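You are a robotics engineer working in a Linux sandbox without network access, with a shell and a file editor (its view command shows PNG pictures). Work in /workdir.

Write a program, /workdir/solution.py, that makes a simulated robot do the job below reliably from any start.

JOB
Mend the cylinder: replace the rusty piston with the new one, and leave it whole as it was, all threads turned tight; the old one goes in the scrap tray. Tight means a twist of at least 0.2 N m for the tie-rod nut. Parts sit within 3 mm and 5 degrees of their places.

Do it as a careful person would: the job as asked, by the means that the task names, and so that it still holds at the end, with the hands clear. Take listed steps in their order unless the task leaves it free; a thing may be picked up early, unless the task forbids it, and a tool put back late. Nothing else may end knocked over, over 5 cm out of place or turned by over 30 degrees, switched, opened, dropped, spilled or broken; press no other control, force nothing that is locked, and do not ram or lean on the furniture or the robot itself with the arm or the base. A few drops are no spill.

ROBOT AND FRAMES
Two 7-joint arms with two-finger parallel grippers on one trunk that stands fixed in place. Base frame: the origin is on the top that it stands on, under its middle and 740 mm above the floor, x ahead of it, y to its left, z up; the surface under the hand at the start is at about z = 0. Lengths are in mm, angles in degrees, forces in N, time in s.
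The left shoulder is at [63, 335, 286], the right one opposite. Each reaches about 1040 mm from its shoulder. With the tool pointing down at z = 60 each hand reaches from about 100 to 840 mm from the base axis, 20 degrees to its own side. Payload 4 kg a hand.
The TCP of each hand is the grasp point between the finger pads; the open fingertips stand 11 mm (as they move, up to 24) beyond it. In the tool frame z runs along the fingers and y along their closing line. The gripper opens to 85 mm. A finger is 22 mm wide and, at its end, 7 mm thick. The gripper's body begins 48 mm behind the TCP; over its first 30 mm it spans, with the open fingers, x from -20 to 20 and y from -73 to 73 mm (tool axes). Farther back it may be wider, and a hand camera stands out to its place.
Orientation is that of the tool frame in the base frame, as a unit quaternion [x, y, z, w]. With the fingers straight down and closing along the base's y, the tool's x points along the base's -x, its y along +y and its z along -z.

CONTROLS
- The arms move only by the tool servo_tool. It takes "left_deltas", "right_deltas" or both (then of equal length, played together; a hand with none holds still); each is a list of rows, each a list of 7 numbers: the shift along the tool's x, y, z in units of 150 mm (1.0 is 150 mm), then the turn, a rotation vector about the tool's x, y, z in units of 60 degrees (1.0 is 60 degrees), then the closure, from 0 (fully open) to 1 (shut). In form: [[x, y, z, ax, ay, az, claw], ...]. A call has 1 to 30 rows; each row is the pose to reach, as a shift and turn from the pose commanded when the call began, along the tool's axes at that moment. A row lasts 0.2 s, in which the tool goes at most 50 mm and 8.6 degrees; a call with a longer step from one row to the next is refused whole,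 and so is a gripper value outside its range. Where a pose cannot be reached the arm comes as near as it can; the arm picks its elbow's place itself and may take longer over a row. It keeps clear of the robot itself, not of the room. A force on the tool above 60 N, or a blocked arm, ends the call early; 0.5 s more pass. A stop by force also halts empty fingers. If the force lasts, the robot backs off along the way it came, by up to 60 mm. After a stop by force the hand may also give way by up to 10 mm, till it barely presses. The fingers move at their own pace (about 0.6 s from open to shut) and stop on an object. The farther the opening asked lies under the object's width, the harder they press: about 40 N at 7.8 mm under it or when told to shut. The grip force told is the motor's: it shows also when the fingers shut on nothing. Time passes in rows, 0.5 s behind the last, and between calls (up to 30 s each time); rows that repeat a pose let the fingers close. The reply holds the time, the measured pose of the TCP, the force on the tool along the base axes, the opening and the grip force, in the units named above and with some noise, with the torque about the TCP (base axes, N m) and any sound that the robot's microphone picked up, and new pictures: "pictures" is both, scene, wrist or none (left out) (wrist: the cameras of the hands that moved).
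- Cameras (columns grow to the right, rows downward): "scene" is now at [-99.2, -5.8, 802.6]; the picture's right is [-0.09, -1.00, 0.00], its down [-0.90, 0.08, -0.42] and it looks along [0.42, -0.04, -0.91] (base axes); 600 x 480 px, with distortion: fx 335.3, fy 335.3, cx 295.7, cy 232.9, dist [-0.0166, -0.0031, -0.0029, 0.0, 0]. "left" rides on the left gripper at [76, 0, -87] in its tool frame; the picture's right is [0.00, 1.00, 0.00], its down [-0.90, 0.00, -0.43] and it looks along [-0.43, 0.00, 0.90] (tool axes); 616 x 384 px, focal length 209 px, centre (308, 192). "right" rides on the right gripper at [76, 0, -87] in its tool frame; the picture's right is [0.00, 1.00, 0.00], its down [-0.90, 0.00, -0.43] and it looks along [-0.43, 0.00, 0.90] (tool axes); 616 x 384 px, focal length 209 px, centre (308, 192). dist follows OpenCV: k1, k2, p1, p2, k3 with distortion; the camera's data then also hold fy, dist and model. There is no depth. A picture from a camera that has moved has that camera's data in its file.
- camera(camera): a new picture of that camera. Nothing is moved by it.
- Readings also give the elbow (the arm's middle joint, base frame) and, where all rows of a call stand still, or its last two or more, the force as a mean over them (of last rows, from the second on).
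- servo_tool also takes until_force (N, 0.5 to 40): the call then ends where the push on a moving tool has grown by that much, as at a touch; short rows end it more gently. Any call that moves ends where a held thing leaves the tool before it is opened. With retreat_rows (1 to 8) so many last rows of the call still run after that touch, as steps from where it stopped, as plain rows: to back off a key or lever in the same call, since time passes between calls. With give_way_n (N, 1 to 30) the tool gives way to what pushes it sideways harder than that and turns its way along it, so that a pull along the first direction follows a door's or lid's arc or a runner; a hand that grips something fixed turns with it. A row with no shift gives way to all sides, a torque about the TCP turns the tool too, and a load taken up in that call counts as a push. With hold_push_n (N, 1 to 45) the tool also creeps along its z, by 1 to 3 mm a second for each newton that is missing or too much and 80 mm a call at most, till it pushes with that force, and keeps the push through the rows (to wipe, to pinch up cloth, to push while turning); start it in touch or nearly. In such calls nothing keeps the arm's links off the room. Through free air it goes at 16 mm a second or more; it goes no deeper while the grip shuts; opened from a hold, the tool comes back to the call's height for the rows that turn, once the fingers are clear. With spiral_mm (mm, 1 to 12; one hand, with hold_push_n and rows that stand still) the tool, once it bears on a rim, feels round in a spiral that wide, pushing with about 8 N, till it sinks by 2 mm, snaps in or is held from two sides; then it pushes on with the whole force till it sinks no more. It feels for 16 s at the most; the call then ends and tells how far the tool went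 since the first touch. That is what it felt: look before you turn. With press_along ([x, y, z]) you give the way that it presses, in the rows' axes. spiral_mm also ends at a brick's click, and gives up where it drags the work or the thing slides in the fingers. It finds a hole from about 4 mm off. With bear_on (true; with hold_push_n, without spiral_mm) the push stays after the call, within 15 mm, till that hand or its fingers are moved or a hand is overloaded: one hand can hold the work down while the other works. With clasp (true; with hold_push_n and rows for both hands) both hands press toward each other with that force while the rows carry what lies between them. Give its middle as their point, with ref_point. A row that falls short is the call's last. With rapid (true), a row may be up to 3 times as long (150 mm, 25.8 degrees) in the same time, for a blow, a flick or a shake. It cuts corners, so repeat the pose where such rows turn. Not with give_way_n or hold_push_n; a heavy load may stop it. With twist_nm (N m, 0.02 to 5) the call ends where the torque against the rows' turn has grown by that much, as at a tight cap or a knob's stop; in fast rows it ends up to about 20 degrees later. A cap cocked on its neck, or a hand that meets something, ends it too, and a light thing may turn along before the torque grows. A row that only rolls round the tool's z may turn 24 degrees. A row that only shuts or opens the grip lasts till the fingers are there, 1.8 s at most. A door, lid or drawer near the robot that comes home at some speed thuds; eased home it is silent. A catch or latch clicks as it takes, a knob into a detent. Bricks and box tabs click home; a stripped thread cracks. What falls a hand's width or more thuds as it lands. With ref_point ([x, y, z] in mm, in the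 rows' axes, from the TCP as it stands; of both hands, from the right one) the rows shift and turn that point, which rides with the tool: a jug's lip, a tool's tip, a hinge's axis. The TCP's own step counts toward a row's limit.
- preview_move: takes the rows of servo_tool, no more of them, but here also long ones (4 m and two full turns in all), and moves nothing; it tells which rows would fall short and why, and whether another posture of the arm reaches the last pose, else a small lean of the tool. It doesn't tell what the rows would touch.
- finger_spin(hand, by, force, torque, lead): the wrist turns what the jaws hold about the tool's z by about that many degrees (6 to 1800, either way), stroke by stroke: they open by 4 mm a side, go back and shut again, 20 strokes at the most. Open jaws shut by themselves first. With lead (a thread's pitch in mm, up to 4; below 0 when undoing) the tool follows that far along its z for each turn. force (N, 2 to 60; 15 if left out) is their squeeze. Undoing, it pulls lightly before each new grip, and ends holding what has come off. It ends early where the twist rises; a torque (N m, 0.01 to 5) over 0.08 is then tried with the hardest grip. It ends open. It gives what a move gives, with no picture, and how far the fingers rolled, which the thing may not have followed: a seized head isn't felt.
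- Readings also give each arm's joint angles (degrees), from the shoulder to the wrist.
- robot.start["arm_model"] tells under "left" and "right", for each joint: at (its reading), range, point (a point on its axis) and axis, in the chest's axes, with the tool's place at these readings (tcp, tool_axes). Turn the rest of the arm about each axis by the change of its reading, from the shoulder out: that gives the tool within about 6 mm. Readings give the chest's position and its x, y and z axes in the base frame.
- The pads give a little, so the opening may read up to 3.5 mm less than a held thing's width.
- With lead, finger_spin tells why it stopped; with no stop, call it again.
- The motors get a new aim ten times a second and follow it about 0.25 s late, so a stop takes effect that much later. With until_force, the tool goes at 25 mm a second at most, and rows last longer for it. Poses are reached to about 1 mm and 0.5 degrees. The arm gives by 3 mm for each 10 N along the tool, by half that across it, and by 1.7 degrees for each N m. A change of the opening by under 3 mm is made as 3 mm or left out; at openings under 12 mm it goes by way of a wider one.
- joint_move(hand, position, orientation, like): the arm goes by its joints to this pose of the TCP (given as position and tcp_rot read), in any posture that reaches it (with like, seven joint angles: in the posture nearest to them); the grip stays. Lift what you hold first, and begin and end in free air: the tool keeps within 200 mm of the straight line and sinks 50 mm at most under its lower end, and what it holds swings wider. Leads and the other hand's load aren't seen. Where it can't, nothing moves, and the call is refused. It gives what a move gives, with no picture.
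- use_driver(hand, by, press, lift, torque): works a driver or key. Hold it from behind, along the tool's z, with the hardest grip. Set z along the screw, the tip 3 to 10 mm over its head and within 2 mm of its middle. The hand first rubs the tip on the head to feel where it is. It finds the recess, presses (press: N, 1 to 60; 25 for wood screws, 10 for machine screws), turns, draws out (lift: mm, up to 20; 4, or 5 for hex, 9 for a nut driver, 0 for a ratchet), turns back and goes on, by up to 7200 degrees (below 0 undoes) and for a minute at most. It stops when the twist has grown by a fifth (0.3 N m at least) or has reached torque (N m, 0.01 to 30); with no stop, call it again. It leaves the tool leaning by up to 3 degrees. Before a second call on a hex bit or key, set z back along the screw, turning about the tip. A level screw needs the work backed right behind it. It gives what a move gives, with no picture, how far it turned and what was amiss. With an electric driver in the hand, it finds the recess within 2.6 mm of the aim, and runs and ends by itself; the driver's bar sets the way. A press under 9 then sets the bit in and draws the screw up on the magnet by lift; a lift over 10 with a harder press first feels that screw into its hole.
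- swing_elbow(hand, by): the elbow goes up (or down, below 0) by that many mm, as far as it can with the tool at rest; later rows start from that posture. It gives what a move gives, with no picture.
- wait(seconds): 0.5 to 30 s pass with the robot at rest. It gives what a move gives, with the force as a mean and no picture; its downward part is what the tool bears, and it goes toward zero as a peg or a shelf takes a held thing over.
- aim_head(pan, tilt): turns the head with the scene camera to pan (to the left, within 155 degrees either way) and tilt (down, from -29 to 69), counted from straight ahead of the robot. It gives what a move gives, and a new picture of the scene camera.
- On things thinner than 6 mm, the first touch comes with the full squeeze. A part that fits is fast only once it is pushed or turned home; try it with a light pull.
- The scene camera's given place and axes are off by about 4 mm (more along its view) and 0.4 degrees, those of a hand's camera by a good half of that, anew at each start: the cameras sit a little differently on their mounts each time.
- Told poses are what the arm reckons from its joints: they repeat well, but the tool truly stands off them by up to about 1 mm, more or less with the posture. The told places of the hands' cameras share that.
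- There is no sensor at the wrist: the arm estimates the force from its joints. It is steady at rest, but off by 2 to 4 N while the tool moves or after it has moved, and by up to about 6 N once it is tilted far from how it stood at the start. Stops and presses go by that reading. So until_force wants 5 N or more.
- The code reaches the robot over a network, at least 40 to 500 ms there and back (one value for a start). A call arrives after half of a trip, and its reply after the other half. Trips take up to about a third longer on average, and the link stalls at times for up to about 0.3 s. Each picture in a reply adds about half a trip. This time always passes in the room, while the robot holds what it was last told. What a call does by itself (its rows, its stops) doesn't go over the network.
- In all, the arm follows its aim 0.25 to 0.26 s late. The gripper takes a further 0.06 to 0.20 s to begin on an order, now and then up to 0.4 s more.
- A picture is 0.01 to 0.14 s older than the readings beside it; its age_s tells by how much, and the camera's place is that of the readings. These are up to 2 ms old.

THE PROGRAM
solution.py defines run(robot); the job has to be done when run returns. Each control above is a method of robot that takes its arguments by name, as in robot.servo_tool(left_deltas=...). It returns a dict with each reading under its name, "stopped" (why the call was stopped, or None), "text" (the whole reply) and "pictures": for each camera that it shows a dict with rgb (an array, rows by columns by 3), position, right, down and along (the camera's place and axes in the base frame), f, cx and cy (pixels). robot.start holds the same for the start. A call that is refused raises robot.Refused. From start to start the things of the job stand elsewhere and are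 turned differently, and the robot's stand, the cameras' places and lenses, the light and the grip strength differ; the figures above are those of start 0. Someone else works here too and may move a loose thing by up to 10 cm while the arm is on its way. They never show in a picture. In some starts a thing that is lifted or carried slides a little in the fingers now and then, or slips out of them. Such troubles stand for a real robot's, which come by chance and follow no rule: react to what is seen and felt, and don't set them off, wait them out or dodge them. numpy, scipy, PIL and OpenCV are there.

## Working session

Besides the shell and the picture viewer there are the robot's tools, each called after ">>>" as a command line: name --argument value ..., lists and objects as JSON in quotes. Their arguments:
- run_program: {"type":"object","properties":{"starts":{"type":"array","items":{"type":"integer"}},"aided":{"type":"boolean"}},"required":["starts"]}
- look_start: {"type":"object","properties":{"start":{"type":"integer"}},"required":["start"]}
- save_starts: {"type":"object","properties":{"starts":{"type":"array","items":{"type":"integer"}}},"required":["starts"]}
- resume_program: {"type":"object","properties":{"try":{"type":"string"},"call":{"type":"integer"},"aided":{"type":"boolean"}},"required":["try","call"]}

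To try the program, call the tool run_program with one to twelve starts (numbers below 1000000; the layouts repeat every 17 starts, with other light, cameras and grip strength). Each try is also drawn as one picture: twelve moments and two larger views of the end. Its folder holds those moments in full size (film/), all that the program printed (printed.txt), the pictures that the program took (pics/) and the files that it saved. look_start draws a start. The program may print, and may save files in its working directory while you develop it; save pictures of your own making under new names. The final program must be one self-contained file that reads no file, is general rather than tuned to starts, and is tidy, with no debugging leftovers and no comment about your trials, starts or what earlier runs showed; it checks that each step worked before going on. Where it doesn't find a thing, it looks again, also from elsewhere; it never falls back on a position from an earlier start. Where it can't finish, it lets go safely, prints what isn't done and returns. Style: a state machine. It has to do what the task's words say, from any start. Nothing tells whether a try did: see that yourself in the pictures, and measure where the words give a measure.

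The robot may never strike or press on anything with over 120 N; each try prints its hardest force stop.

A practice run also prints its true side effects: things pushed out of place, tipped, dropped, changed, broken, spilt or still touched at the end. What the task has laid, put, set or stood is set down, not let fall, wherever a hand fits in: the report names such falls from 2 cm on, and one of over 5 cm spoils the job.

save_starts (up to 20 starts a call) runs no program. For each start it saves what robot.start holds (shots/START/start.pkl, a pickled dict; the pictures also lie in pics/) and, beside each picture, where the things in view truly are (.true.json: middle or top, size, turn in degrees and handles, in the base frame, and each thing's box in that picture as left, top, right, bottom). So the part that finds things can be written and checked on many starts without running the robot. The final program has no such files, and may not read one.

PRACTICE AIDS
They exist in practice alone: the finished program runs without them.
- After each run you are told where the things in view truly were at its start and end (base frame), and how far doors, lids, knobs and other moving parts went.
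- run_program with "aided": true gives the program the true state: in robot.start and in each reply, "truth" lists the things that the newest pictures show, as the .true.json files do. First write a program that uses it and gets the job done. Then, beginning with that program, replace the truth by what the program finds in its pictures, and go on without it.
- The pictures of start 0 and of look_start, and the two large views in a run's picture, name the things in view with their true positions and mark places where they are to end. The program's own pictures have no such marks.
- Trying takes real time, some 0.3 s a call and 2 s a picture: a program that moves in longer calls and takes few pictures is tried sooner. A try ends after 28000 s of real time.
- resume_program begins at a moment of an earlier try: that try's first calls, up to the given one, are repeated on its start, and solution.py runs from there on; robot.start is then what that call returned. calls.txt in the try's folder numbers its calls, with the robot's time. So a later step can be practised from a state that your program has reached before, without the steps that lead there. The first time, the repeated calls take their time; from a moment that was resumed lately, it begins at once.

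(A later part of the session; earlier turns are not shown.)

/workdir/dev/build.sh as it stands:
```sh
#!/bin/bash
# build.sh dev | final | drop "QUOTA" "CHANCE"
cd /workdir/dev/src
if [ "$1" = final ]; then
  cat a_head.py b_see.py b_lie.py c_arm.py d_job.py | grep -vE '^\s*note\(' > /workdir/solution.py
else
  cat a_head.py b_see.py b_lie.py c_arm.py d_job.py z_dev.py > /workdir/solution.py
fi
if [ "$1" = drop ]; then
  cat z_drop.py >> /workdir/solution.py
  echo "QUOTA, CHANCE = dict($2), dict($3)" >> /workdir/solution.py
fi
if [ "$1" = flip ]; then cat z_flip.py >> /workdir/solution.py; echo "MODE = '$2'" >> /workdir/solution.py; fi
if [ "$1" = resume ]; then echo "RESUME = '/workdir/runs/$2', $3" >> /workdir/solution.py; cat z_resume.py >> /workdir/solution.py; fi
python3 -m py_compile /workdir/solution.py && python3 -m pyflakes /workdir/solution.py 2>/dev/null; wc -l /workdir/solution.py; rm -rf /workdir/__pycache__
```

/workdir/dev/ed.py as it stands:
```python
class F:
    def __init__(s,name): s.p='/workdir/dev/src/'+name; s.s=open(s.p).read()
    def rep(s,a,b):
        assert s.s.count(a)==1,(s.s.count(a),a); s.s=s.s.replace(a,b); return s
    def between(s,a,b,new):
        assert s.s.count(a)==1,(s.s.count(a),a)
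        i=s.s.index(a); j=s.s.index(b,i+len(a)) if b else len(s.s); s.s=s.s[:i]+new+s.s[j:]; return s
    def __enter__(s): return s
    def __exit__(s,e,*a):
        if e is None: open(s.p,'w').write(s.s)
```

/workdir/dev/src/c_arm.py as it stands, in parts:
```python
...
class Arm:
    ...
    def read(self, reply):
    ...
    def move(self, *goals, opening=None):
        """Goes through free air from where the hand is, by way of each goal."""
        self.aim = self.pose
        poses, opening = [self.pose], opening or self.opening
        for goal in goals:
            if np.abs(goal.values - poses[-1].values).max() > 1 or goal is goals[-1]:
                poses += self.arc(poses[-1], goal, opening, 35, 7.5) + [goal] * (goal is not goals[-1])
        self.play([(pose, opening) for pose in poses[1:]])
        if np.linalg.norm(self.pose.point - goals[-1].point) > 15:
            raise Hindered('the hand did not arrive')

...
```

```bash
cd /workdir; sed -n 1,420p dev/src/d_job.py
```

```text
# ---------------------------------------------------------------- the bench and the parts

class Place(Enum):
    CYLINDER = auto()
    BENCH = auto()
    TRAY = auto()
    HAND = auto()
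    ASTRAY = auto()             # found, but not upright or out of the way
    LOST = auto()


@dataclass(eq=False)
class Part:
    name: str
    kind: Kind
    place: Place
    xy: np.ndarray              # where it is, or was last
    foot: float                 # the level on which it rests
    port: float = 0.            # the bearing of the head's port
    lean: float = 0.            # of its axis off the upright, toward the bearing side
    side: float = 0.
    regrasps: int = 0
    retrievals: int = 0
    sought: int = 0             # how often it has been searched for since it was last in the hand
    fell: bool = False          # it has not been set down since it slipped

    @property
    def top(self):
        return self.foot + max(self.kind.height, 1.7 * self.kind.radius if self.lean else 0)


@dataclass(eq=False)
class Nut(Part):
    rod: np.ndarray = None
    tilt: float = 0.            # of the hand that turns it, between the headings low and high
    low: float = None
    high: float = None
    undone: float = 0.          # how far it is turned off its seat
    tightened: int = 0          # how often it has been found tight since it went back on

    def grasp(self, heading, undone):
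        rise = np.clip(undone, 0, THREAD + 100) / 360 * PITCH
        return Pose(at(self.rod, NUT.seat + NUT.grip + rise), heading, self.tilt)


class Survey:
    """What a picture shows of the bench: where it is bare, and where unknown things stand."""

    def __init__(self, view, near, columns, tray):
        self.eye, (self.plan, bare) = view.origin, bare_bench(view, near)
        by_tray = depth_inside(self.behind(at(tray, TRAY_RIM / 2)), self.plan.xy) > -30
        known = bare | by_tray | self.hidden_by(columns, 20)
        self.room_map, self.gap_map = (self.plan.pitch * ndimage.distance_transform_edt(m) for m in (bare, known))

    def behind(self, points):
        """The places on the bench that points hide from the camera."""
        z = np.minimum(points[..., 2:], .7 * self.eye[2])
        return self.eye[:2] + (points[..., :2] - self.eye[:2]) * self.eye[2] / (self.eye[2] - z)

    def hidden_by(self, columns, margin):
        return np.any([span(self.plan.xy, self.behind(at(xy, z))) < radius + margin
                       for xy, radius, top in columns for z in np.linspace(0, top, 5)], 0)

    def changes(self, view, columns):
        """How plainly and where things other than these have turned up, by a new picture from the same place."""
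        plan = bench_plan(view, 0)
        change = cv2.GaussianBlur(np.log((plan.rgb + 12) / (self.plan.rgb + 12)), (0, 0), .8)
        change = abs(change - cv2.GaussianBlur(change, (0, 0), 8)).mean(-1)
        change /= 1 + 10 * ndimage.maximum_filter(np.hypot(*self.plan.slopes).mean(-1), 3)
        watched = ndimage.binary_dilation(self.gap_map > 6, iterations=7) & ~self.hidden_by(columns, 5)
        return plan.peaks(plan.mean(change * (watched & plan.seen & self.plan.seen), 14), .06, 50, 4)

    def lookup(self, image, xy):
        cells = (xy[:, :2] - self.plan.xy[0, 0]) / self.plan.pitch
        return ndimage.map_coordinates(image, cells.T, order=0)

    def room(self, xy):
        """The distances from points to the edge of the bare bench."""
        return self.lookup(self.room_map, xy)

    def shows(self, xy):
        """Which points lie on the bare bench or by the known things."""
        return self.lookup(self.gap_map, xy) > 0

    def gap(self, points):
        """How near points can be to unknown things, which stand on the bench and hide what is behind them."""
        z = points[:, 2]
        slant = np.cos(np.arctan2(span(points, self.eye), self.eye[2] - z)).clip(0)
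        return np.max([self.lookup(self.gap_map, points), z - TALLEST,
                       self.lookup(self.gap_map, self.behind(points)) * slant * (1 - z / self.eye[2])], 0)


# ---------------------------------------------------------------- the job

class State(Enum):
    SURVEY = auto()
    MEASURE = auto()
    REMOVE_NUT = auto()
    REMOVE_HEAD = auto()
    SCRAP_PISTON = auto()
    FIT_PISTON = auto()
    FIT_HEAD = auto()
    FIT_NUT = auto()
    INSPECT = auto()
    SEARCH = auto()
    RETRIEVE = auto()
    DONE = auto()


class Job:
    def __init__(self, robot):
        self.robot = robot
        self.arms = [Arm(robot, name) for name in ('left', 'right')]
        self.arm = self.main = None         # the arm that is at work, and the one that does the fitting
        self.centre = self.turn = self.port = self.tray = None
        self.nuts, self.head, self.old, self.new = [], None, None, None
        self.guesses, self.overviews, self.surveys, self.held = [], [], [], None
        self.head_spot = None               # the room kept for the head on the bench
        self.blocked = []                   # spots where a part could not be put down
        self.misses = []                    # places where a fallen part could not be gripped
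        self.inspected = False
        self.idle = self.failures = 0       # steps, and failed ones, since the job last got on
        self.random = np.random.default_rng(0)      # varies the grasps while it does not

    @property
    def parts(self):
        return [part for part in (*self.nuts, self.head, self.old, self.new) if part]

    @property
    def helper(self):
        return next(arm for arm in self.arms if arm is not self.main)

    # ------------------------------------------------------------ planning

    def columns(self, skip=None):
        """The known things, as upright columns of (place, radius, top)."""
        columns = [(self.centre, 62., 130.), (self.centre, 90., 15.), *[(xy, 20., 40.) for xy in self.blocked]]
        for part in self.parts:
            if part is not skip and part.place in (Place.BENCH, Place.TRAY, Place.ASTRAY):
                columns.append((part.xy, part.kind.radius + 10, part.top))
        return columns

    def leeway(self, pose, opening):
        """The least gap between the hand and the tray or the unknown things."""
        centres, radii = pose.hand_balls(opening)
        unknown = np.max([survey.gap(centres) for survey in self.surveys], 0)
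        rim = np.hypot(depth_inside(self.tray, centres), (centres[:, 2] - TRAY_RIM).clip(0))
        return (np.minimum(unknown, rim) - radii).min()

    def headroom(self, pose, opening, part):
        """The least gap between the hand and the things round the part that it handles."""
        columns = [c for c in self.columns(part) if c[0] is not self.centre or span(c[0], pose.point) > 50]
        return min([self.leeway(pose, opening), *pose.gaps(opening, columns)])

    def passes(self, way, opening):
        """Whether a way keeps the hand off the unknown things, or as far off as it is now."""
        least = min(0., self.leeway(self.arm.pose, opening) - 5)
        return all(self.leeway(pose, opening) > least for pose in self.arm.route(way, opening, 50, 15))

    def reachable(self, poses, part):
        """Those of the poses to which the arm can bring its hand down, the handiest first."""
        arm, opening = self.arm, part.kind.width + 20

        def cost(pose):
            return (2 * abs(pose.tilt) + .15 * abs(arm.roll_of(pose))
                    + 3 * max(0., 20 - self.headroom(pose, opening, part))
                    + 3 * max(0., LEEWAY - pose.gaps(opening, arm.body).min())
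                    + 5 * min(self.idle, 8) * self.random.random())

        top, leeway = CARRY + part.kind.grip, 0. if part.place is Place.ASTRAY else LEEWAY
        for pose in sorted((p for p in poses if arm.reaches_down(p, top, opening, leeway)), key=cost):
            way = arm.way(pose, top)
            if (pose.tilt in TILTS or self.passes(way[:2], opening)) and arm.can(way, opening):
                yield pose

    def poses_at(self, xy, z, tilts=TILTS):
        return [self.arm.rolled(at(xy, z), roll, tilt) for tilt in tilts for roll in ROLLS]

    def grasps(self, part):
        z = part.foot + part.kind.grip
        if part.kind is HEAD:
            return [Pose(at(part.xy, z), part.port + 90 * k, tilt) for tilt in TILTS for k in range(-6, 7)]
        return self.poses_at(part.xy, z)

    def plan(self, part, puts, picks=None):
        """A grasp of the part, and a pose among those that puts gives for that grasp."""
        for pick in self.reachable(self.grasps(part) if picks is None else picks, part):
            for put in puts(pick):
                return pick, put
        raise OutOfReach(part)

    def bench_puts(self, part, tilt):
        """Poses that put a part on the bare bench, as near to the cylinder as there is room."""
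        kind, xy = part.kind, patch(self.centre, 420, 12)
        room = np.min([np.max([survey.room(xy) for survey in self.surveys], 0), -depth_inside(self.tray, xy),
                       *[span(xy, c) - radius for c, radius, _ in self.columns(part)]], 0) - kind.radius
        cramped = sum((220 - span(xy, post)).clip(0) for post, _, _ in self.main.body[1:]) / 2
        cost = (span(xy, self.centre) + 6 * (35 - room).clip(0) + cramped
                + 2 * (abs(span(xy, self.main.base) - 440) - 140).clip(0))
        if self.head_spot is not None:
            apart = span(xy, self.head_spot)
            cost += -100 * (apart < 1) if kind is HEAD else 8 * (HEAD.radius + kind.radius + 40 - apart).clip(0)
        hemmed_in = np.any([span(xy, post) < radius + 90 for post, radius, _ in self.main.body], 0)
        cost[(room < 10) | hemmed_in | ~within_reach(xy)] = np.inf
        while np.isfinite(cost.min()):
            spot = xy[cost.argmin()]
            poses = [pose for pose in self.poses_at(spot, kind.grip, [tilt])[:None if self.idle else 5]
                     if self.arm.reaches(pose.on_level(15. if part.lean else pose.z))
                     and self.headroom(pose, kind.width + 20, part) > 10]
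            cost[span(xy, spot) < (30 if poses else 1)] = np.inf
            yield from self.reachable(poses, part)
        if part is self.held and part.foot == 0:
            yield from self.reachable(self.poses_at(part.xy, kind.grip, [tilt]), part)

    def tray_puts(self, tilt):
        """Poses that stand the old piston in the tray, as near to its middle as the arm gets."""
        xy = patch(self.tray.mean(0), 100, 10)
        inside = depth_inside(self.tray, xy) > PISTON.radius + 25
        cost = np.where(inside, span(xy, self.tray.mean(0)), np.inf)
        while np.isfinite(cost.min()):
            spot = xy[cost.argmin()]
            cost[span(xy, spot) < 20] = np.inf
            yield from self.reachable(self.poses_at(spot, TRAY_FLOOR + PISTON.grip, [tilt]), self.old)

    def plan_righting(self, part, turn, step, cramped):
        """A grasp of a part that is astray, at headings a step apart, and a pose that puts it down turned up."""
        kind, axis, upright = part.kind, attitude(part.lean, part.side), part.lean == 0
        middle = resting(kind, at(part.xy, part.foot), axis)
        point = middle + ((kind.grip if upright else kind.poise) - kind.height / 2) * axis
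        point[2] = max(point[2], part.foot + (25 if part.lean == 180 else 17))

        def sense(pick):
            return 1 if part.lean == 180 or abs(wrap(pick.heading - part.side)) < 90 else -1

        def puts(pick):
            if turn or upright:
                return self.bench_puts(part, pick.tilt + sense(pick) * turn)
            return (replace(put, tilt=pick.tilt) for put in self.bench_puts(part, sense(pick) * min(STEEP_TILTS)))

        picks = [Pose(point, part.side + heading, tilt) for tilt in TILTS + STEEP_TILTS
                 for heading in range(-540, 541, step)]
        return self.plan(part, puts, [
            pick for pick in picks if min(STEEP_TILTS) <= pick.tilt + sense(pick) * turn <= max(STEEP_TILTS)
            and (kind is not HEAD or upright or sense(pick) * pick.tilt <= 0)
            and (pick.tilt in TILTS if cramped else self.headroom(pick, kind.width + 17, part) > 0)])

    def plan_strokes(self, nut):
        """Finds the most upright hand and the widest swing of the wrist with which a nut can be turned."""
        arm, point = self.arm, at(nut.rod, NUT.seat + NUT.grip)
        swings = [(tilt, middle - half, middle + half) for tilt in TILTS for half in (110, 80, 60, 40)
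                  for middle in (0, -35, 35, -70, 70, -105, 105, -135, 135) if abs(middle) + half <= 185]
        for tilt, low, high in sorted(swings, key=lambda s: abs(s[0]) - (s[2] - s[1]) / 8):
            poses = [arm.rolled(point, roll, tilt) for roll in np.linspace(low, high, 12)]
            if (all(arm.reaches_down(pose, TRAVEL, NUT.width + 9) for pose in poses)
                    and arm.can(arm.way(poses[0], TRAVEL) + poses[1:], NUT.width + 9)):
                nut.tilt, nut.low, nut.high = tilt, arm.azimuth(point) + low, arm.azimuth(point) + high
                return
        raise Hindered('a nut is out of reach')

    # ------------------------------------------------------------ looking

    def use(self, arm):
        if self.arm not in (arm, None):
            self.arm.park()
        self.arm = arm

    def look_from(self, xy, z, rolls=ROLLS):
        """A picture from above a place, or None if the hand can't get there."""
        arm = self.arm
        for pose in [arm.rolled(at(xy, z), roll, tilt) for tilt in TILTS for roll in rolls]:
            way = arm.way(pose, TRAVEL)
            wary = self.surveys and span(xy, self.centre) > 1
            if arm.reaches(pose, WIDE) and (not wary or self.passes(way, WIDE)) and arm.can(way, WIDE):
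                arm.move(*way, opening=WIDE)
                return arm.look()
        return None

    def look_round(self, xy):
        """Pictures of a place from several sides, and from as near by as a hand gets."""
        views, inward = [], unit(bearing(self.centre - xy))
        nearest = 135. if span(xy, self.centre) > 200 else TRAVEL
        for arm in sorted((self.main, self.helper), key=lambda a: not 170 < span(xy, a.base) < 700):
            self.use(arm)
            for (shift, z), rolls in product([(0, nearest), (50, TRAVEL), (100, 200.), (150, 230.)],
                                             [(-100, -60), (0, -30, 30), (100, 60)]):
                view = self.look_from(arm.skirted(arm.rolled(at(xy + shift * inward, z)), WIDE).point, z, rolls)
                views += [view] if view else []
                if len(views) == 3:
                    return views
        return views

    def vacant(self, part, xy):
        """Whether places are not taken by the other parts, so that this one may be there."""
        others = [other for other in self.parts if other is not part and other.place is not Place.LOST
                  and (other.place is not Place.CYLINDER or other.kind is NUT)]
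        return np.all([span(xy, other.xy) > .75 * other.kind.radius + 6 for other in others], 0)

    def sight(self, part, view, near, foot, reach):
        """The part's place and its port's bearing, if it shows upright on this level near a place."""
        if part.kind is HEAD:
            return sight_head(view, near, foot, reach)
        if part.kind is PISTON:
            found = sight_pistons(view, near, foot, reach, rusty=part is self.old)
        else:
            found = [xy for xy in sight_nuts(view, near, foot, reach) if self.vacant(part, xy)]
        return (min(found, key=lambda xy: span(xy, near)), 0.) if found else None

    def follow(self, part):
        """Looks at a part that should be under the hand. Gives how far from there it is."""
        seen = self.sight(part, self.arm.look(), part.xy, part.foot, 110)
        if seen is None:
            part.place = Place.LOST
            raise Hindered(f'the {part.name} is not where it was')
        moved = span(seen[0], part.xy) + abs(wrap(seen[1] - part.port))
        part.xy, part.port = seen[0], part.port + wrap(seen[1] - part.port)
        return moved

    def sight_upright(self, part, view, near, reach):
        """The place, the port's bearing, the level and what it stands on, if a part shows upright; or None."""
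        kind, home = part.kind, getattr(part, 'rod', self.centre)
        seen = self.sight(part, view, near, ROD_TOP - 2 if kind is NUT else kind.seat, reach)
        if seen and span(seen[0], home) < 4:
            return *seen, ROD_TOP - 2 if kind is NUT else kind.seat, Place.CYLINDER
        perches = [] if kind is PISTON else [(np.mean(kind.perch), Place.ASTRAY)]   # the barrel looks like a piston
        for foot, place in [(0., Place.BENCH), (TRAY_FLOOR, Place.TRAY), *perches]:
            seen = self.sight(part, view, near, foot, reach)
            if seen and place is (Place.ASTRAY if span(seen[0], self.centre) < 55 else
                                  Place.TRAY if depth_inside(self.tray, seen[0]) > 0 else Place.BENCH):
                return *seen, foot, place
        return None

    def credit(self, part, xy):
        """How much likelier a place makes a match: on the bare bench nothing else has edges."""
        bare = (max(survey.room(xy[None])[0] for survey in self.surveys) > 8
                and all(span(xy, place) > radius for place, radius, _ in self.columns(part)))
        return .1 * bare - .08 * sum(span(xy, miss) < 15 for miss in self.misses)

    def sight_astray(self, part, views, near, reach):
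        """The best match of a part in any attitude near a place: likeness, the point below it and its axis."""
        kind, xy = part.kind, patch(near, reach, 1.5 + part.kind.height / 25)
        xy = xy[self.vacant(part, xy) & np.any([survey.shows(xy) for survey in self.surveys], 0)]
        out, matches = span(xy, self.centre), [(0., None, None)]
        for among, levels in [(out > 95, (0, TRAY_FLOOR)), ((out > 45) & (out <= 95), (0, 16)),
                              ((out < 55) & ((out > 24) | (kind is not NUT)), kind.perch)]:
            matches += [(likeness + self.credit(part, floor), floor, axis)
                        for likeness, floor, axis in sight_fallen(views, kind, xy[among], levels, part is self.old)
                        if self.vacant(part, floor)]
        return max(matches, key=lambda match: match[0])

    def examine(self, part, near, reach, least):
        """Looks for a lost part closely round a place. Gives whether it is there, and notes how it lies."""
        views, kind = self.look_round(near), part.kind
        seen = [s for s in (self.sight_upright(part, view, near, reach + 50) for view in views) if s]
        note('examine', near, len(views), seen)
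        for one, other in combinations(seen, 2):
            if span(one[0], other[0]) < (4 if self.arm is self.main else 9) and one[2:] == other[2:]:
                part.xy, part.lean, (part.port, part.foot, part.place) = (one[0] + other[0]) / 2, 0., one[1:]
                return True
        if len(views) < 2:
            return False
        likeness, floor, axis = self.sight_astray(part, views, near, reach)
        note('astray', likeness, floor, floor is not None and (lean_of(axis), bearing(axis)))
        if likeness > .8 * least and reach > kind.height / 2 and (likeness < least or span(floor, near) > 35):
            return self.examine(part, floor[:2], kind.height / 2, least)
        if likeness < least:
            return False
        lean, ends = float(lean_of(axis)), floor + np.outer((-.5, .5), axis) * kind.height
        scrapped = part is self.old and part.sought > 3 and depth_inside(self.tray, ends).min() > 0
        part.place, part.fell = Place.TRAY if scrapped else Place.ASTRAY, False
        part.xy, part.foot, part.side = floor[:2], floor[2], bearing(axis)
        part.lean = 180. if kind is NUT and abs(lean - 90) > 65 else lean if lean > 8 else 0.
        if kind is HEAD and lean > 135:
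            part.kind, part.lean, part.side = PORT, 90., flipped_port(views, floor)
        return True

    def suspects(self, part):
        """Places where a lost part may be, with how far round to look and how like it a thing must be."""
        yield part.xy, 60, .36
        for arm in self.arms:
            arm.park()
        self.arm = None
        views = [View(self.robot.camera(camera='scene')['pictures']['scene'])] + [arm.look() for arm in self.arms]
        changes = [c for survey, view in zip(self.surveys, views) for c in survey.changes(view, self.columns(part))]
        note('changes', *[(round(c[0], 2), c[1].round()) for c in changes])
        tried = []
        for _, xy in sorted(changes, key=lambda c: -sum(plain for plain, xy in changes if span(xy, c[1]) < 40)):
            if within_reach(xy) and all(span(xy, before) > 40 for before in tried):
                tried.append(xy)
                yield xy, 30 + part.kind.height / 2, .32
        ring = self.centre + 100 * unit(np.arange(0, 360, 60) + 20 * self.failures)
        for xy in sorted([self.centre, *ring], key=lambda xy: span(xy, part.xy)):
            yield xy, 60, .36
        if part is self.new:
            for xy in piston_guesses(views)[:4]:
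                yield xy, 60, .36

    # ------------------------------------------------------------ handling

    def lower_round(self, part, pose, opening):
        """Brings the open fingers down round a part."""
        arm = self.arm
        over = pose.on_level(part.top + 25)
        if span(arm.pose.point, pose.point) > 20 or abs(arm.pose.values - pose.values)[3:].max() > 10:
            arm.move(*arm.way(over, TRAVEL), opening=opening)
        elif arm.opening != opening or arm.pose.z > over.z + 20:
            arm.move(over, opening=opening)
        arm.settle(over)
        if arm.feel(pose.z, 5, 9) and arm.pose.z > pose.z + 3:
            raise Hindered(f'the fingers met something on the way to the {part.name}')

    def close_on(self, part):
        arm = self.arm
        arm.grip(part.kind.width - 10)
        if not -4.5 < arm.width - part.kind.width < 3:
            raise Hindered(f'the fingers missed the {part.name}')

    def take(self, part):
        self.arm.load, self.held, part.place, part.sought = self.arm.width, part, Place.HAND, 0
```

```bash
cd /workdir; sed -n 420,860p dev/src/d_job.py
```

```text
    def lift(self, part, free):
        """Draws the gripped part up gently until its foot is free, and then to the level for carrying."""
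        arm, kind = self.arm, part.kind
        self.take(part)
        if arm.feel(free + kind.grip, 5, 20):
            arm.load = None
            raise Hindered(f'the {part.name} is stuck')
        arm.slide(CARRY + kind.grip)

    def fetch(self, part, puts, picks=None):
        """Picks a loose part up, following it if it is moved. Gives the pose at which to put it."""
        arm, kind = self.arm, part.kind
        opening = kind.width + 20
        for _ in range(6):
            pick, put = self.plan(part, puts, picks and picks())
            askew, close = pick.heading - part.port, part.top + 30 + 2 * max(0, -pick.tilt)
            arm.move(*arm.way(pick.on_level(close + 60), TRAVEL), opening=opening)
            if self.follow(part) > 12:
                continue
            arm.move(Pose(at(part.xy, close), part.port + askew, pick.tilt))
            if self.follow(part) > 3:
                continue
            self.lower_round(part, Pose(at(part.xy, pick.z), part.port + askew, pick.tilt), opening)
            self.close_on(part)
            self.lift(part, part.foot + 15)
            return put
        raise Hindered(f'the {part.name} does not keep still')

    def carry_to(self, pose):
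        self.arm.move(pose.on_level(CARRY + self.held.kind.grip))

    def bring_over(self, pose):
        """Carries the held part over its place and checks how it sits. Gives the pose that suits that."""
        part = self.held
        self.carry_to(pose)
        offsets = sight_hold(self.arm.look(), part.kind)
        note('hold', offsets)
        if offsets is not None and abs(offsets).max() < 2:
            askew = np.degrees((offsets[0, 0] - offsets[-1, 0]) / ROD_SPACING)
            return Pose(pose.point - at(offsets[:, 0].mean() / 2 * unit(pose.heading), 0), pose.heading - askew, pose.tilt)
        part.regrasps += 1
        if part.regrasps % 3:
            raise Hindered(f'the {part.name} has slid in the fingers')
        return pose

    def let_go(self, place, foot):
        arm, part = self.arm, self.held
        arm.grip(part.kind.width + 10)
        self.held, part.place, part.xy, part.foot, part.fell = None, place, arm.pose.point[:2], foot, False
        arm.slide(part.top + 25)

    def put_down(self, pose, place=Place.BENCH):
        """Stands the held part on the bench or in the tray."""
        arm, part = self.arm, self.held
        self.carry_to(pose)
        arm.slide(pose.z + 45)
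        early = arm.feel(pose.z + 14, 5, 9)
        if early and not (self.blocked and abs(self.blocked[-1][2] - arm.pose.z) < 4):
            self.blocked.append(arm.pose.point)
            raise Hindered(f'something is in the way of the {part.name}, or it hangs low')
        if not early and not arm.feel(0.):
            raise Hindered(f'the {part.name} did not come to stand')
        self.let_go(place, pose.z - part.kind.grip)

    def insert(self, pose, mouth, deep):
        """Lowers the held part onto the cylinder, trying round about if it stays higher than deep."""
        arm = self.arm
        for shift in [(0, 0), (1.2, 0), (-1.2, 0), (0, 1.2), (0, -1.2), (2.4, 0), (-2.4, 0)]:
            over = Pose(at(pose.point[:2] + turned(shift, pose.heading), mouth + 5), pose.heading, pose.tilt)
            arm.slide(over.z)
            arm.settle(over, .45)
            touched = arm.feel(pose.z - 6)
            if touched and arm.pose.z > deep:
                touched = arm.feel(pose.z - 6, 1, 10)
            if touched and arm.pose.z < deep:
                return
            mouth = max(mouth, arm.pose.z) if arm.pose.z < mouth + 3 else arm.pose.z
        raise Hindered(f'the {self.held.name} does not go on')

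    def nudge(self, nut):
        """Draws a nut that has lodged on the cylinder outward, with the tips of the shut fingers on it."""
        self.use(self.main)
        arm, out, nut.place = self.arm, bearing(nut.xy - self.centre), Place.LOST
        crown = at(nut.xy + (NUT.poise - NUT.height / 2) * attitude(nut.lean, nut.side)[:2], nut.top + TIPS + 4)
        poses = [Pose(crown, out + heading, tilt) for tilt in TILTS for heading in range(-540, 541, 180)]
        pose = next(self.reachable(poses, nut), None)
        if pose is None:
            raise OutOfReach(nut)
        self.lower_round(nut, pose, 0.)
        if not arm.feel(pose.z - 14):
            raise Hindered('the fingers missed the nut')
        drawn = replace(arm.aim, point=arm.aim.point + at(20 * unit(out), 0))
        arm.play([(step, 0.) for step in line(arm.aim, drawn, 4)], until_force=20)
        arm.slide(TRAVEL)

    # ------------------------------------------------------------ turning nuts

    def roll_to(self, nut, heading, undone, opening):
        """The steps that roll the hand about a nut's axis."""
        start = nut.grasp(self.arm.aim.heading, nut.undone)
        poses = [start] + line(start, nut.grasp(heading, undone), turn=7.5 if nut.tilt else 13.)
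        return [(pose, opening) for pose in poses]

    def regrip(self, nut, heading):
        arm = self.arm
        if abs(arm.aim.heading - heading) > 2:
            steps = self.roll_to(nut, heading, nut.undone, NUT.width + 9)
            arm.play([(steps[0][0], arm.opening)] + steps + steps[-1:])
        self.close_on(nut)

    def wind(self, nut, heading, **options):
        """Turns the gripped nut with the hand to a heading. Gives whether it met a twist."""
        arm, start = self.arm, self.arm.aim.heading
        stopped = arm.play(self.roll_to(nut, heading, nut.undone + heading - start, arm.opening), **options)
        nut.undone += arm.aim.heading - start
        return stopped

    def caught(self):
        """Whether the thread holds the gripped nut against a light pull."""
        return self.arm.feel(self.arm.aim.z + 8, 1.5)

    def tighten(self, nut):
        """Turns a nut on as hard as the pads can. Gives whether it then withstands a fresh grip."""
        self.regrip(nut, nut.high)
        self.wind(nut, nut.high - 75, twist_nm=3 * TIGHT)
        self.regrip(nut, nut.high)
        return self.wind(nut, nut.high - 35, twist_nm=TIGHT)

    # ------------------------------------------------------------ the states

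    def survey(self):
        """Clears the view and finds the cylinder, the tray and the new piston roughly."""
        for arm in sorted(self.arms, key=lambda a: -a.side * a.pose.point[1]):
            arm.park()
        self.arm = None
        pan, tilt = [(0, 69), (0, 55), (40, 65), (-40, 65)][self.failures % 4]
        scene = View(self.robot.aim_head(pan=pan, tilt=tilt)['pictures']['scene'])
        views = self.overviews = [scene] + [arm.look() for arm in self.arms]
        for arm, view in zip(self.arms, views[1:]):
            arm.glare = (np.min(view.picture['rgb'], -1) > 235).mean()
        self.guesses = [xy for view in views for xy in cylinder_guesses(view)]
        self.tray = next((tray for tray in map(tray_outline, views) if tray is not None), None)
        pistons = piston_guesses(views)
        if not self.guesses or not pistons or self.tray is None:
            raise Hindered('the cylinder, the new piston and the tray are not all in sight')
        self.new = Part('new piston', PISTON, Place.BENCH, pistons[0], 0.)

    def measure(self):
        """Looks at the cylinder from several sides, to place it exactly and to true the hand's camera."""
        guess = self.guesses.pop(0)

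        def strain(arm):
            def tilt(xy, z):
                return next((abs(t) for t in TILTS if arm.reaches(arm.rolled(at(xy, z), 0, t))), 60)
            return (3 * max(tilt(xy, NUT.seat + NUT.grip) for xy in guess + 50 * unit(np.arange(0, 360, 45)))
                    + tilt(self.tray.mean(0), PISTON.grip) + tilt(self.new.xy, PISTON.grip)
                    + abs(span(guess, arm.base) - 420) / 30 + 300 * arm.glare)

        self.use(min(self.arms, key=strain))
        arm = self.arm
        overview = self.look_from(guess, 320)
        seen = overview and sight_tie_nuts(overview, guess)
        if not seen:
            raise Hindered('the cylinder is not there')
        arm.straighten()
        views = [self.look_from(seen[0], 240)]
        for roll in (-120, -40, 40, 120):
            pose = arm.skirted(arm.rolled(at(seen[0], TRAVEL), roll), WIDE)
            if arm.can([pose], WIDE):
                arm.move(pose)
                views.append(arm.look())
        mount, centre, turn, misfit = calibrate(views, *seen)
        port = port_bearing([view.remounted(mount) for view in views], centre, turn, HEAD.seat)
        note('calibrated', mount, centre, turn, misfit, port)
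        if misfit > .6 or port is None:
            raise Hindered('the cylinder does not look as it should')
        arm.mount, self.main, self.centre, self.turn, self.port = mount, arm, centre, turn, port
        self.nuts = [Nut('nut', NUT, Place.CYLINDER, xy, NUT.seat, rod=xy) for xy in corners(centre, turn)]
        self.head = Part('head', HEAD, Place.CYLINDER, centre, HEAD.seat, port)
        self.old = Part('rusty piston', PISTON, Place.CYLINDER, centre, PISTON.seat)
        self.overviews.append(overview)
        self.surveys = [Survey(view, centre, self.columns(), self.tray) for view in self.overviews]

    def remove_nut(self):
        self.use(self.main)
        arm, nut = self.arm, next(nut for nut in self.nuts if nut.place is Place.CYLINDER)
        if self.head_spot is None:
            self.head_spot = self.plan(self.head, lambda pick: self.bench_puts(self.head, pick.tilt))[1].point[:2]
        if nut.low is None:
            self.plan_strokes(nut)
        put = next(self.bench_puts(nut, nut.tilt), None)
        if put is None:
            raise Hindered('there is no room for a nut')
        self.lower_round(nut, nut.grasp(nut.low, nut.undone), NUT.width + 9)
        while True:
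            self.regrip(nut, nut.low)
            self.wind(nut, nut.high)
            if nut.undone > THREAD - 300 and not self.caught():
                break
            if nut.undone > THREAD + 1500:
                nut.undone = THREAD / 2
                raise Hindered('a nut does not come off')
        nut.undone = THREAD
        self.lift(nut, ROD_TOP + 12)
        self.put_down(put)

    def remove_head(self):
        self.use(self.main)
        pick, put = self.plan(self.head, lambda grasp: self.bench_puts(self.head, grasp.tilt))
        self.lower_round(self.head, pick, HEAD.width + 13)
        self.close_on(self.head)
        self.lift(self.head, PISTON.seat + PISTON.height + 4)
        self.put_down(put)
        self.head.port, self.head_spot = self.head.port + put.heading - pick.heading, None

    def scrap_piston(self):
        arm, old = self.arm, self.old
        if old.place is Place.CYLINDER:
            pick, put = self.plan(old, lambda grasp: self.tray_puts(grasp.tilt))
            self.lower_round(old, pick, PISTON.width + 20)
            self.close_on(old)
            self.lift(old, ROD_TOP + 4)
        else:
            put = self.fetch(old, lambda grasp: self.tray_puts(grasp.tilt))
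        for _ in range(4):
            self.carry_to(put)
            tray = tray_outline(arm.look())
            if tray is None:
                raise Hindered('the tray is not where it was')
            note('tray depth', depth_inside(tray, put.point))
            self.tray = tray
            if depth_inside(tray, put.point) > PISTON.radius + 15:
                return self.put_down(put, Place.TRAY)
            put = next(self.tray_puts(put.tilt), put)
        raise Hindered('the piston can not be brought over the tray')

    def fit_piston(self):
        self.use(self.main)
        new, seated = self.new, PISTON.seat + PISTON.grip
        put = self.fetch(new, lambda grasp: self.reachable(self.poses_at(self.centre, seated, [grasp.tilt]), new))
        self.insert(self.bring_over(put), ROD_TOP + PISTON.grip, seated + 8)
        self.let_go(Place.CYLINDER, PISTON.seat)

    def fit_head(self):
        self.use(self.main)
        head, seated = self.head, HEAD.seat + HEAD.grip

        def puts(grasp):
            heading = grasp.heading + self.port - head.port
            return self.reachable([Pose(at(self.centre, seated), heading + 360 * k, grasp.tilt)
                                   for k in range(-2, 3)], head)

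        put = self.bring_over(self.fetch(head, puts))
        self.insert(put, PISTON.seat + PISTON.height + HEAD.grip, seated + 5)
        self.let_go(Place.CYLINDER, HEAD.seat)
        head.port = self.port

    def fit_nut(self):
        self.use(self.main)
        arm, nut = self.arm, min(self.nuts, key=lambda nut: nut.tightened)
        start = nut.grasp(nut.high, nut.undone)
        if nut.place is Place.CYLINDER:
            self.lower_round(nut, start, NUT.width + 9)
            self.close_on(nut)
        else:
            self.fetch(nut, lambda grasp: [start], lambda: self.poses_at(nut.xy, nut.foot + NUT.grip, [nut.tilt]))
            self.insert(self.bring_over(start), ROD_TOP + NUT.grip, ROD_TOP + NUT.grip + 3)
        if nut.undone >= THREAD:
            self.take(nut)
            nut.undone = THREAD - 300
            self.wind(nut, nut.low)
            nut.undone += 300
            if not self.caught():
                nut.undone = THREAD
                raise Hindered('a nut does not take the thread')
            arm.load, self.held, nut.place, nut.xy, nut.foot = None, None, Place.CYLINDER, nut.rod, NUT.seat
        while True:
            self.regrip(nut, nut.high)
            near_seat = nut.undone < SEATED + nut.high - nut.low
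            twisted = self.wind(nut, nut.low, twist_nm=TIGHT if near_seat else 3 * TIGHT)
            if twisted and nut.undone < SEATED and self.tighten(nut):
                break
            if nut.undone < -1000:
                nut.undone = 0.
                raise Hindered('a nut does not get tight')
        note('tight', nut.undone)
        nut.undone, nut.tightened = 0., nut.tightened + 1
        arm.grip(NUT.width + 9)
        arm.slide(TRAVEL)

    def inspect(self):
        """Checks that the rusty piston is in the tray, and the head and the nuts are where they were."""
        self.old.place = Place.LOST
        if not self.examine(self.old, self.old.xy, 60, .36) or self.old.place is not Place.TRAY:
            raise Hindered('the rusty piston is not in the tray')
        self.use(self.main)
        view = self.look_from(self.centre, TRAVEL + 20)
        seen = sight_nuts(view, self.centre, NUT.seat, 60)
        note('nuts', [span(xy, corners(self.centre, self.turn)).min() for xy in seen])
        for nut in self.nuts:
            if not any(span(xy, nut.rod) < 2 for xy in seen):
                nut.tightened = 1
                raise Hindered('a nut does not show on its seat')
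        port = port_bearing([view], self.centre, self.turn, HEAD.seat)
        note('port', port)
        if port is not None and abs(wrap(port - self.port)) > 5:
            raise Hindered('the port of the head points the wrong way')
        self.inspected = True

    def search(self):
        """Looks for a part that was dropped or moved."""
        part = next(part for part in self.parts if part.place is Place.LOST)
        part.sought, self.head.kind = part.sought + 1, HEAD
        if not any(self.examine(part, *suspect) for suspect in self.suspects(part)):
            self.misses.clear()
            raise Hindered(f'the {part.name} is not to be found')
        awkward = part.place is Place.BENCH and part.sought > 1
        if awkward or (part.fell and part.place is Place.CYLINDER and part in (self.new, self.head)):
            part.place = Place.ASTRAY

    def retrieve(self):
        """Brings a part that is astray to a free spot, stood up if the hand has room to turn it."""
        part = next(part for part in self.parts if part.place is Place.ASTRAY)
        part.retrievals += 1
        if part.kind is NUT and span(part.xy, self.centre) < 75 and part.retrievals % 2 == 0:
            return self.nudge(part)
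        along, round_about = 180 if part.lean % 180 else 30, 180 if part.lean and part.kind is not NUT else 30
        roomy = dict.fromkeys([*[(min(part.lean, turn), along, False) for turn in (*part.kind.turns, 0)],
                               (0, round_about, False)])
        arms = self.main, self.helper
        for arm, (turn, *way) in [*product(arms, roomy), *product(arms, [(0., round_about, True)])]:
            self.use(arm)
            with suppress(OutOfReach):
                pick, put = self.plan_righting(part, turn, *way)
                break
        else:
            part.place = Place.LOST
            raise Hindered(f'neither hand gets at the {part.name}')
        note('righting', part.lean, turn, pick.values, put.values)
        part.place, kind = Place.LOST, part.kind
        self.misses.append(part.xy)
        self.lower_round(part, pick, kind.width + (10 if part.foot > 50 else 17))
        arm.grip(0. if part.lean == 180 else kind.width - 10)
        if not 11 < arm.width < kind.width + 10:
            raise Hindered(f'the fingers missed the {part.name}')
        self.misses.pop()
        self.lift(part, PISTON.seat + PISTON.height + 4 if span(part.xy, self.centre) < 60 else part.foot + 15)
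        self.put_down(put, Place.LOST)

    # ------------------------------------------------------------ the machine

    def next_state(self):
        if self.main is None:
            return State.MEASURE if self.guesses and self.new else State.SURVEY
        if any(part.place is Place.LOST for part in self.parts):
            return State.SEARCH
        if any(part.place is Place.ASTRAY for part in self.parts):
            return State.RETRIEVE
        if self.new.place is not Place.CYLINDER:
            if any(nut.place is Place.CYLINDER for nut in self.nuts):
                return State.REMOVE_NUT
            if self.head.place is Place.CYLINDER:
                return State.REMOVE_HEAD
        if self.old.place is not Place.TRAY or self.old.fell:
            return State.SCRAP_PISTON
        if self.new.place is not Place.CYLINDER:
            return State.FIT_PISTON
        if self.head.place is not Place.CYLINDER:
            return State.FIT_HEAD
        if any(nut.tightened < 2 for nut in self.nuts):
            return State.FIT_NUT
        return State.DONE if self.inspected else State.INSPECT

    def recover(self):
        """Leaves the hand empty and clear of the work."""
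        arm, part = self.arm, self.held
        if arm is None:
            return
        if arm.load and span(arm.pose.point, self.centre) < 60 and arm.feel(max(arm.aim.z, CARRY), 5, 20):
            arm.load = None
        if arm.load:
            arm.rise(CARRY + part.kind.grip)
            put = next(self.bench_puts(part, round(arm.aim.tilt)), None)
            if put is None:
                raise Hindered(f'there is no room for the {part.name}')
            self.put_down(put, Place.LOST if part.lean else Place.BENCH)
        elif part:
            self.held, part.place, part.xy, part.fell = None, Place.LOST, arm.pose.point[:2], True
        arm.grip(max(arm.width + 9, arm.opening))
        arm.rise(TRAVEL)
        if self.failures > 1:
            arm.park()

    def withdraw(self):
        """Sets down what may still be in the hand, where it is, and takes the hand away."""
        if self.arm.load:
            self.arm.feel(15., 5, 9)
            self.let_go(Place.LOST, max(0., self.arm.pose.z - self.held.kind.grip))
        self.arm.park()

    def attempt(self, step):
        """Runs a step. Gives whether it worked."""
        try:
            step()
            return True
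        except (Hindered, Dropped, self.robot.Refused) as trouble:
            print(f'{step.__name__}: {trouble}')
            if isinstance(trouble, OutOfReach) and trouble.part.place in (Place.BENCH, Place.TRAY):
                trouble.part.place = Place.ASTRAY
            self.idle, self.failures = self.idle + 1, self.failures + 1
            return False

    def run(self):
        state = State.SURVEY
        for _ in range(MOST_STEPS):
            note('STATE', state.name)
            self.idle += state in (State.SEARCH, State.RETRIEVE)
            if not self.attempt(getattr(self, state.name.lower())):
                any(self.attempt(self.recover) for _ in range(3))
            elif state not in (State.SURVEY, State.SEARCH, State.RETRIEVE):
                self.idle = self.failures = 0
            state = self.next_state()
            if state is State.DONE or self.failures >= MOST_FAILURES or self.held:
                break
        if self.arm:
            any(self.attempt(self.withdraw) for _ in range(2))
        print('The cylinder is mended.' if state is State.DONE else f'Not done: {state.name}')


def run(robot):
    Job(robot).run()
```

```bash
cd /workdir; cat dev/src/z_dev.py dev/src/z_drop.py dev/src/z_resume.py; cat dev/sm.sh dev/nt.sh dev/lc.sh; ls runs | tail -20
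```

```text
# ---------------------------------------------------------------- development only
import json as _json, traceback as _tb
np.set_printoptions(precision=2, suppress=True, linewidth=250)
_log = open('log.txt', 'w', buffering=1)
_print = print


def note(*a):
    if not a: return
    _print('#', *[round(float(x), 2) if isinstance(x, float) else str(x).replace('\n', '') for x in a], file=_log)


def print(*a):
    note('PRINT', *a)
    _print(*a)


class _Proxy:
    def __init__(s, robot):
        s.r, s.start, s.Refused, s.n, s.hand, s.truth = robot, robot.start, robot.Refused, 0, 'left', open('truth.jsonl', 'w', buffering=1)

    def __getattr__(s, name):
        def call(**kw):
            s.n += 1
            s.hand = kw.get('hand') or next((k[:-7] for k in kw if k.endswith('_deltas')), s.hand)
            if kw.get('camera') in ('left', 'right'): s.hand = kw['camera']
            rows = kw.get(s.hand + '_deltas')
            args = ' '.join(f'{k}={v}' for k, v in kw.items() if not k.endswith('_deltas') and k not in ('position', 'orientation', 'like', 'hand'))
            if rows: args += f' n={len(rows)} o={85 * (1 - rows[-1][6]):.0f}'
            try:
                r = getattr(s.r, name)(**kw)
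            except s.Refused as e:
                _print(s.n, name, args, 'REFUSED', e, file=_log); raise
            h = s.hand
            extra = ' | '.join(l for l in r['text'].split('\n') if not l.startswith(('time_s', 'left_', 'right_', 'chest', 'head pan', h + ' joints allow', 'stopped')))
            if name == 'preview_move':
                _print(s.n, 'preview', h[0], args, ('SHORT ' + extra[:150]) if 'would fall short' in r['text'] else 'ok', file=_log)
            elif name == 'camera' or h + '_position' not in r:
                _print(s.n, name, args, file=_log)
            else:
                A = Rotation.from_quat(r[h + '_tcp_rot']).as_matrix()
                p = np.array(r[h + '_position']) + PINCH * A[:, 2]
                e = Rotation.from_matrix(A @ FLIP).as_euler('ZXY', degrees=True)
                _print(s.n, f"t{r['time_s']}", name[:5], h[0], args, 'p %.1f %.1f %.1f h%.1f t%.1f c%.1f' % (*p, e[0], -e[2], e[1]), 'F', *r[h + '_ft_force'], 'Mz', r[h + '_moment'][2],
                       'w', r[h + '_grip_width'], r[h + '_grip_force'], 'q', *[int(q) for q in r[h + '_joint angles']], (r['stopped'] or '')[:40], extra[:200], file=_log)
            if r.get('pictures'):
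                T = [t for t in r.get('truth', []) if any(k in t['name'] for k in ('nut', 'head', 'piston', 'tray'))]
                _print(_json.dumps(dict(n=s.n, cam=list(r['pictures']), truth=T)), file=s.truth)
                if T: _print('  T', '; '.join('%s %s y%s t%s' % (t['name'].replace('tie-rod ', '').replace('cylinder ', '').replace(' piston', ''), ','.join('%g' % x for x in t.get('centre', t.get('top'))), t.get('yaw'), t.get('tilt')) for t in T), file=_log)
            return r
        return call


_run, _look = run, Arm.look


def _logged_look(self):
    view = _look(self)
    _print(_json.dumps(dict(n=self.robot.n, pose=self.pose.values.tolist(), width=self.width, mount=list(self.mount), position=list(view.picture['position']))), file=self.robot.truth)
    return view


Arm.look = _logged_look


def run(robot):
    try:
        _run(_Proxy(robot))
    except Exception:
        note(_tb.format_exc().replace('\n', ' || '))
        _print(_tb.format_exc()[-600:])


def _yaws(job):
    r = job.robot.camera(camera=job.arm.name)
    out = []
    for nut in job.nuts:
        T = [t for t in r.get('truth', []) if 'nut' in t['name'] and span(t['centre'], nut.rod) < 5]
        out.append(T[0].get('yaw') if T else None)
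    return out


_inspect, _fit_nut = Job.inspect, Job.fit_nut


def _fit_nut_logged(self):
    _fit_nut(self)
    if min(n.tightened for n in self.nuts) >= 1 and len({n.tightened for n in self.nuts}) == 1 and 'truth' in self.robot.start:
        self.look_from(self.centre, TRAVEL + 20)
        note('yaws', *_yaws(self))


def _inspect_checked(self):
    if 'truth' in self.robot.start and not getattr(self, 'spun', False):
        self.spun = True
        arm = self.arm
        for nut in self.nuts:
            if nut.tilt == 0:
                self.lower_round(nut, nut.grasp((nut.high + nut.low) / 2, 0), NUT.width + 9)
                r = self.robot.finger_spin(hand=arm.name, by=60, force=40, torque=.25)
                arm.read(r); arm.aim, arm.opening = arm.pose, NUT.width + 9
                arm.grip(NUT.width + 9)
                arm.slide(TRAVEL)
        self.look_from(self.centre, TRAVEL + 20)
        note('spun', *_yaws(self))
    _inspect(self)


Job.inspect, Job.fit_nut = _inspect_checked, _fit_nut_logged


# ---- snapshots, to resume from
import pickle as _pickle, os as _os
_search = Job.search
RESUME = None


def _search_saved(self):
    if RESUME: return _search(self)
    robot, holders = self.robot, [self, *self.arms]
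    for h in holders: h.robot = None
    surveys, overviews, self.surveys, self.overviews = self.surveys, self.overviews, [], []
    kinds = {k: globals()[k] for k in ('NUT', 'HEAD', 'PISTON', 'PORT')}
    state = dict(vars(self), arms=[dict(vars(a), pose=a.pose.values, aim=a.aim.values) for a in self.arms], arm=self.arms.index(self.arm) if self.arm else None, main=self.arms.index(self.main))
    flat = lambda p: dict(vars(p), kind=next(k for k in kinds if kinds[k] is p.kind), place=p.place.name)
    state.update(nuts=[flat(n) for n in self.nuts], head=flat(self.head), old=flat(self.old), new=flat(self.new), overviews=[(v.picture, v.pose and v.pose.values, v.opening, v.origin, v.axes) for v in overviews] if not _os.path.exists('views.pkl') else [])
    if state['overviews']: _pickle.dump(state.pop('overviews'), open('views.pkl', 'wb'))
    _pickle.dump(state, open(f'job_{robot.n}.pkl', 'wb'))
    for h in holders: h.robot = robot
    self.surveys, self.overviews = surveys, overviews
    _search(self)


_search_saved.__name__ = 'search'
Job.search = _search_saved


def restore(job, folder, call):
    state, robot = _pickle.load(open(f'{folder}/job_{call}.pkl', 'rb')), job.robot
    pose = lambda v: Pose(v[:3], *v[3:])
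    part = lambda cls, d: cls(**dict(d, kind=globals()[d['kind']], place=Place[d['place']]))
    arms = []
    for d in state['arms']:
        arm = Arm.__new__(Arm)
        vars(arm).update(d, robot=robot, pose=pose(d['pose']), aim=pose(d['aim']))
        arms.append(arm)
    vars(job).update(state, robot=robot, arms=arms, arm=None if state['arm'] is None else arms[state['arm']], main=arms[state['main']],
                     nuts=[part(Nut, d) for d in state['nuts']], head=part(Part, state['head']), old=part(Part, state['old']), new=part(Part, state['new']))
    job.overviews = []
    for picture, p, opening, origin, axes in _pickle.load(open(f'{folder}/views.pkl', 'rb')):
        view = View(picture, pose=None if p is None else pose(p), opening=opening)
        view.origin, view.axes = origin, axes
        job.overviews.append(view)
    first = [(job.centre, 62., 130.), (job.centre, 90., 15.), (piston_guesses(job.overviews[:3])[0], 41., 100.)]
    job.surveys = [Survey(view, job.centre, first, job.tray) for view in job.overviews]
    robot.n, job.idle, job.failures = call, 0, 0


_init = Job.__init__


def _init_resumed(self, robot):
    if not RESUME:
        return _init(self, robot)
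    self.robot = robot
    restore(self, *RESUME)
    self.survey = lambda: None


Job.__init__ = _init_resumed


# ---- deliberate drops, to practise the recovery
_play = Arm.play
_state = {}


def _dropping_play(self, steps, **options):
    if not _state:
        _state.update(rng=np.random.default_rng(int(self.robot.start['pictures']['left']['rgb'].sum())), left=dict(QUOTA))
    rng, kind = _state['rng'], self.load and ('piston' if self.load < 20 else 'nut' if self.load < 28 else 'head')
    moving = kind and span(steps[0][0].point, steps[-1][0].point) > 30
    if kind and not options and _state['left'][kind] > 0 and rng.random() < (CHANCE[kind] if moving else CHANCE[kind] / 3):
        _state['left'][kind] -= 1
        k = int(rng.integers(0, len(steps)))
        note('DROP', kind)
        hold = steps[-1][1]
        steps = [(p, o if i < k else self.load + 15) for i, (p, o) in enumerate(steps[:k + 4])]
        steps += steps[-1:] * 2 + [(steps[-1][0], hold)] * 4
    return _play(self, steps, **options)


Arm.play = _dropping_play

_next = Job.next_state


def _next_state(self):
    state = _next(self)
    if _state and not any(_state['left'].values()) and state not in (State.SEARCH, State.RETRIEVE) and not any(p.fell for p in self.parts):
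        return State.DONE
    return state


Job.next_state = _next_state
MOST_FAILURES = 6

_next3 = Job.next_state
Job.next_state = lambda self: _next3(self) if _next3(self) in (State.SEARCH, State.RETRIEVE) else State.DONE
MOST_FAILURES = 4
#!/bin/bash
# sm.sh batch : the notes of each run
for r in /workdir/runs/$1_*; do echo "== $(basename $r) L$(( ${r##*start} % 17 ))"; grep '^#' $r/log.txt | sed -E 's/^# //; s/STATE (REMOVE_|FIT_)?//; s/calibrated \[[^]]*\] \[[^]]*\] [^ ]* /cal /; s/PRINT [A-Z_]*:/!!/; s/(\.[0-9])[0-9]+/\1/g; s/np.float64//g; s/  */ /g; s/\[ /[/g; s/\[\[/[/; s/\]\]/]/; s/SURVEY|MEASURE//' | tr '\n' ' ' | cut -c1-${W:-900}; echo; done
#!/bin/bash
# nt.sh run [from to] : notes with call numbers
awk -v a=${2:-0} -v b=${3:-99999} '/^[0-9]/{n=$1} /^#/&&n>=a&&n<=b{print n,$0}' $1/log.txt | sed -E 's/ # / /; s/(\.[0-9]{2})[0-9]+/\1/g; s/np.float64//g; s/array//g; s/<Place\.([A-Z]*): [0-9]>/\1/g; s/  */ /g; s/\[ /[/g; s/\. / /g; s/\.\]/]/g; s/\.,/,/g' | cut -c1-${W:-200}
#!/bin/bash
# lc.sh run from to : compact log
W=400 /workdir/dev/lg.sh $1 $2 $3 $4 | sed -E 's/ c-?[0-9.]* F/ F/; s/ Mz [-0-9.]*//; s/np.float64//g; s/array//g; s/ t[0-9.]+ ([lr])/ \1/; s/  +/ /g' | grep -vE "^[0-9]+ preview.* ok|tint|^[0-9]+ cam|STATE|^ T " | cut -c1-${W:-150}
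027_start200
028_start201
028_start202
028_start203
028_start204
028_start205
028_start207
029_start207
030_start207
031_start207
032_start212
032_start213
032_start214
032_start216
032_start217
032_start218
032_start220
032_start223
032_start224
033_start220
```

```bash
cd /workdir; python3 - <<'E'
exec(open('/workdir/dev/ed.py').read())
with F('c_arm.py') as f:
    f.rep("poses, opening = [self.pose], opening or self.opening", "poses, opening = [self.pose], self.opening if opening is None else opening")
E
dev/build.sh resume 032_start220 118
```

```text
1888 /workdir/solution.py
```

>>> resume_program --try "runs/032_start220" --call 118 --aided true

```text
start 220: the program ran to its end; ended at 907 s after 296 calls; force stops 0; side effects: none; picture: runs/034_start220/film.png
truly, at the start (base frame, mm): new piston middle [266.0, -208.0, 50.0], turned -2.0 degrees; cylinder head middle [247.0, -11.0, 92.0], turned -90.0 degrees; tie-rod nut middle [223.0, 20.0, 108.0], turned -90.0 degrees; tie-rod nut middle [223.0, -42.0, 108.0], turned -90.0 degrees; tie-rod nut middle [285.0, 20.0, 108.0], turned -90.0 degrees; tie-rod nut middle [285.0, -42.0, 108.0], turned -90.0 degrees; rusty piston middle [254.0, -11.0, 80.0], turned -90.0 degrees; scrap tray top [237.0, 244.0, 4.0], turned -109.0 degrees; stock carton middle [599.0, 306.0, 45.0], turned -91.0 degrees; cylinder leaflet middle [553.0, -12.0, 133.0], turned -89.0 degrees; black solenoid middle [369.0, -271.0, 16.0], turned -93.0 degrees; stock carton middle [599.0, 486.0, 60.0], turned -90.0 degrees; stock carton middle [599.0, -328.0, 50.0], turned -90.0 degrees; green solenoid middle [389.0, -391.0, 16.0], turned -99.0 degrees; scrap tray middle [237.0, 244.0, 15.0], turned -109.0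 degrees
truly, at the end (base frame, mm): new piston middle [266.0, -208.0, 50.0], turned -2.0 degrees; cylinder head middle [247.0, -11.0, 92.0], turned -90.0 degrees; tie-rod nut middle [223.0, 20.0, 108.0], turned -90.0 degrees; tie-rod nut middle [425.0, 119.0, 14.0], turned 135.0 degrees; tie-rod nut middle [374.0, 61.0, 14.0], turned -127.0 degrees; tie-rod nut middle [285.0, -42.0, 108.0], turned -90.0 degrees; rusty piston middle [254.0, -11.0, 80.0], turned -90.0 degrees; scrap tray top [237.0, 244.0, 4.0], turned -109.0 degrees; green solenoid middle [389.0, -391.0, 16.0], turned -99.0 degrees
retrieve: the fingers met something on the way to the nut
retrieve: the fingers met something on the way to the nut
retrieve: the fingers missed the nut
The cylinder is mended.
```

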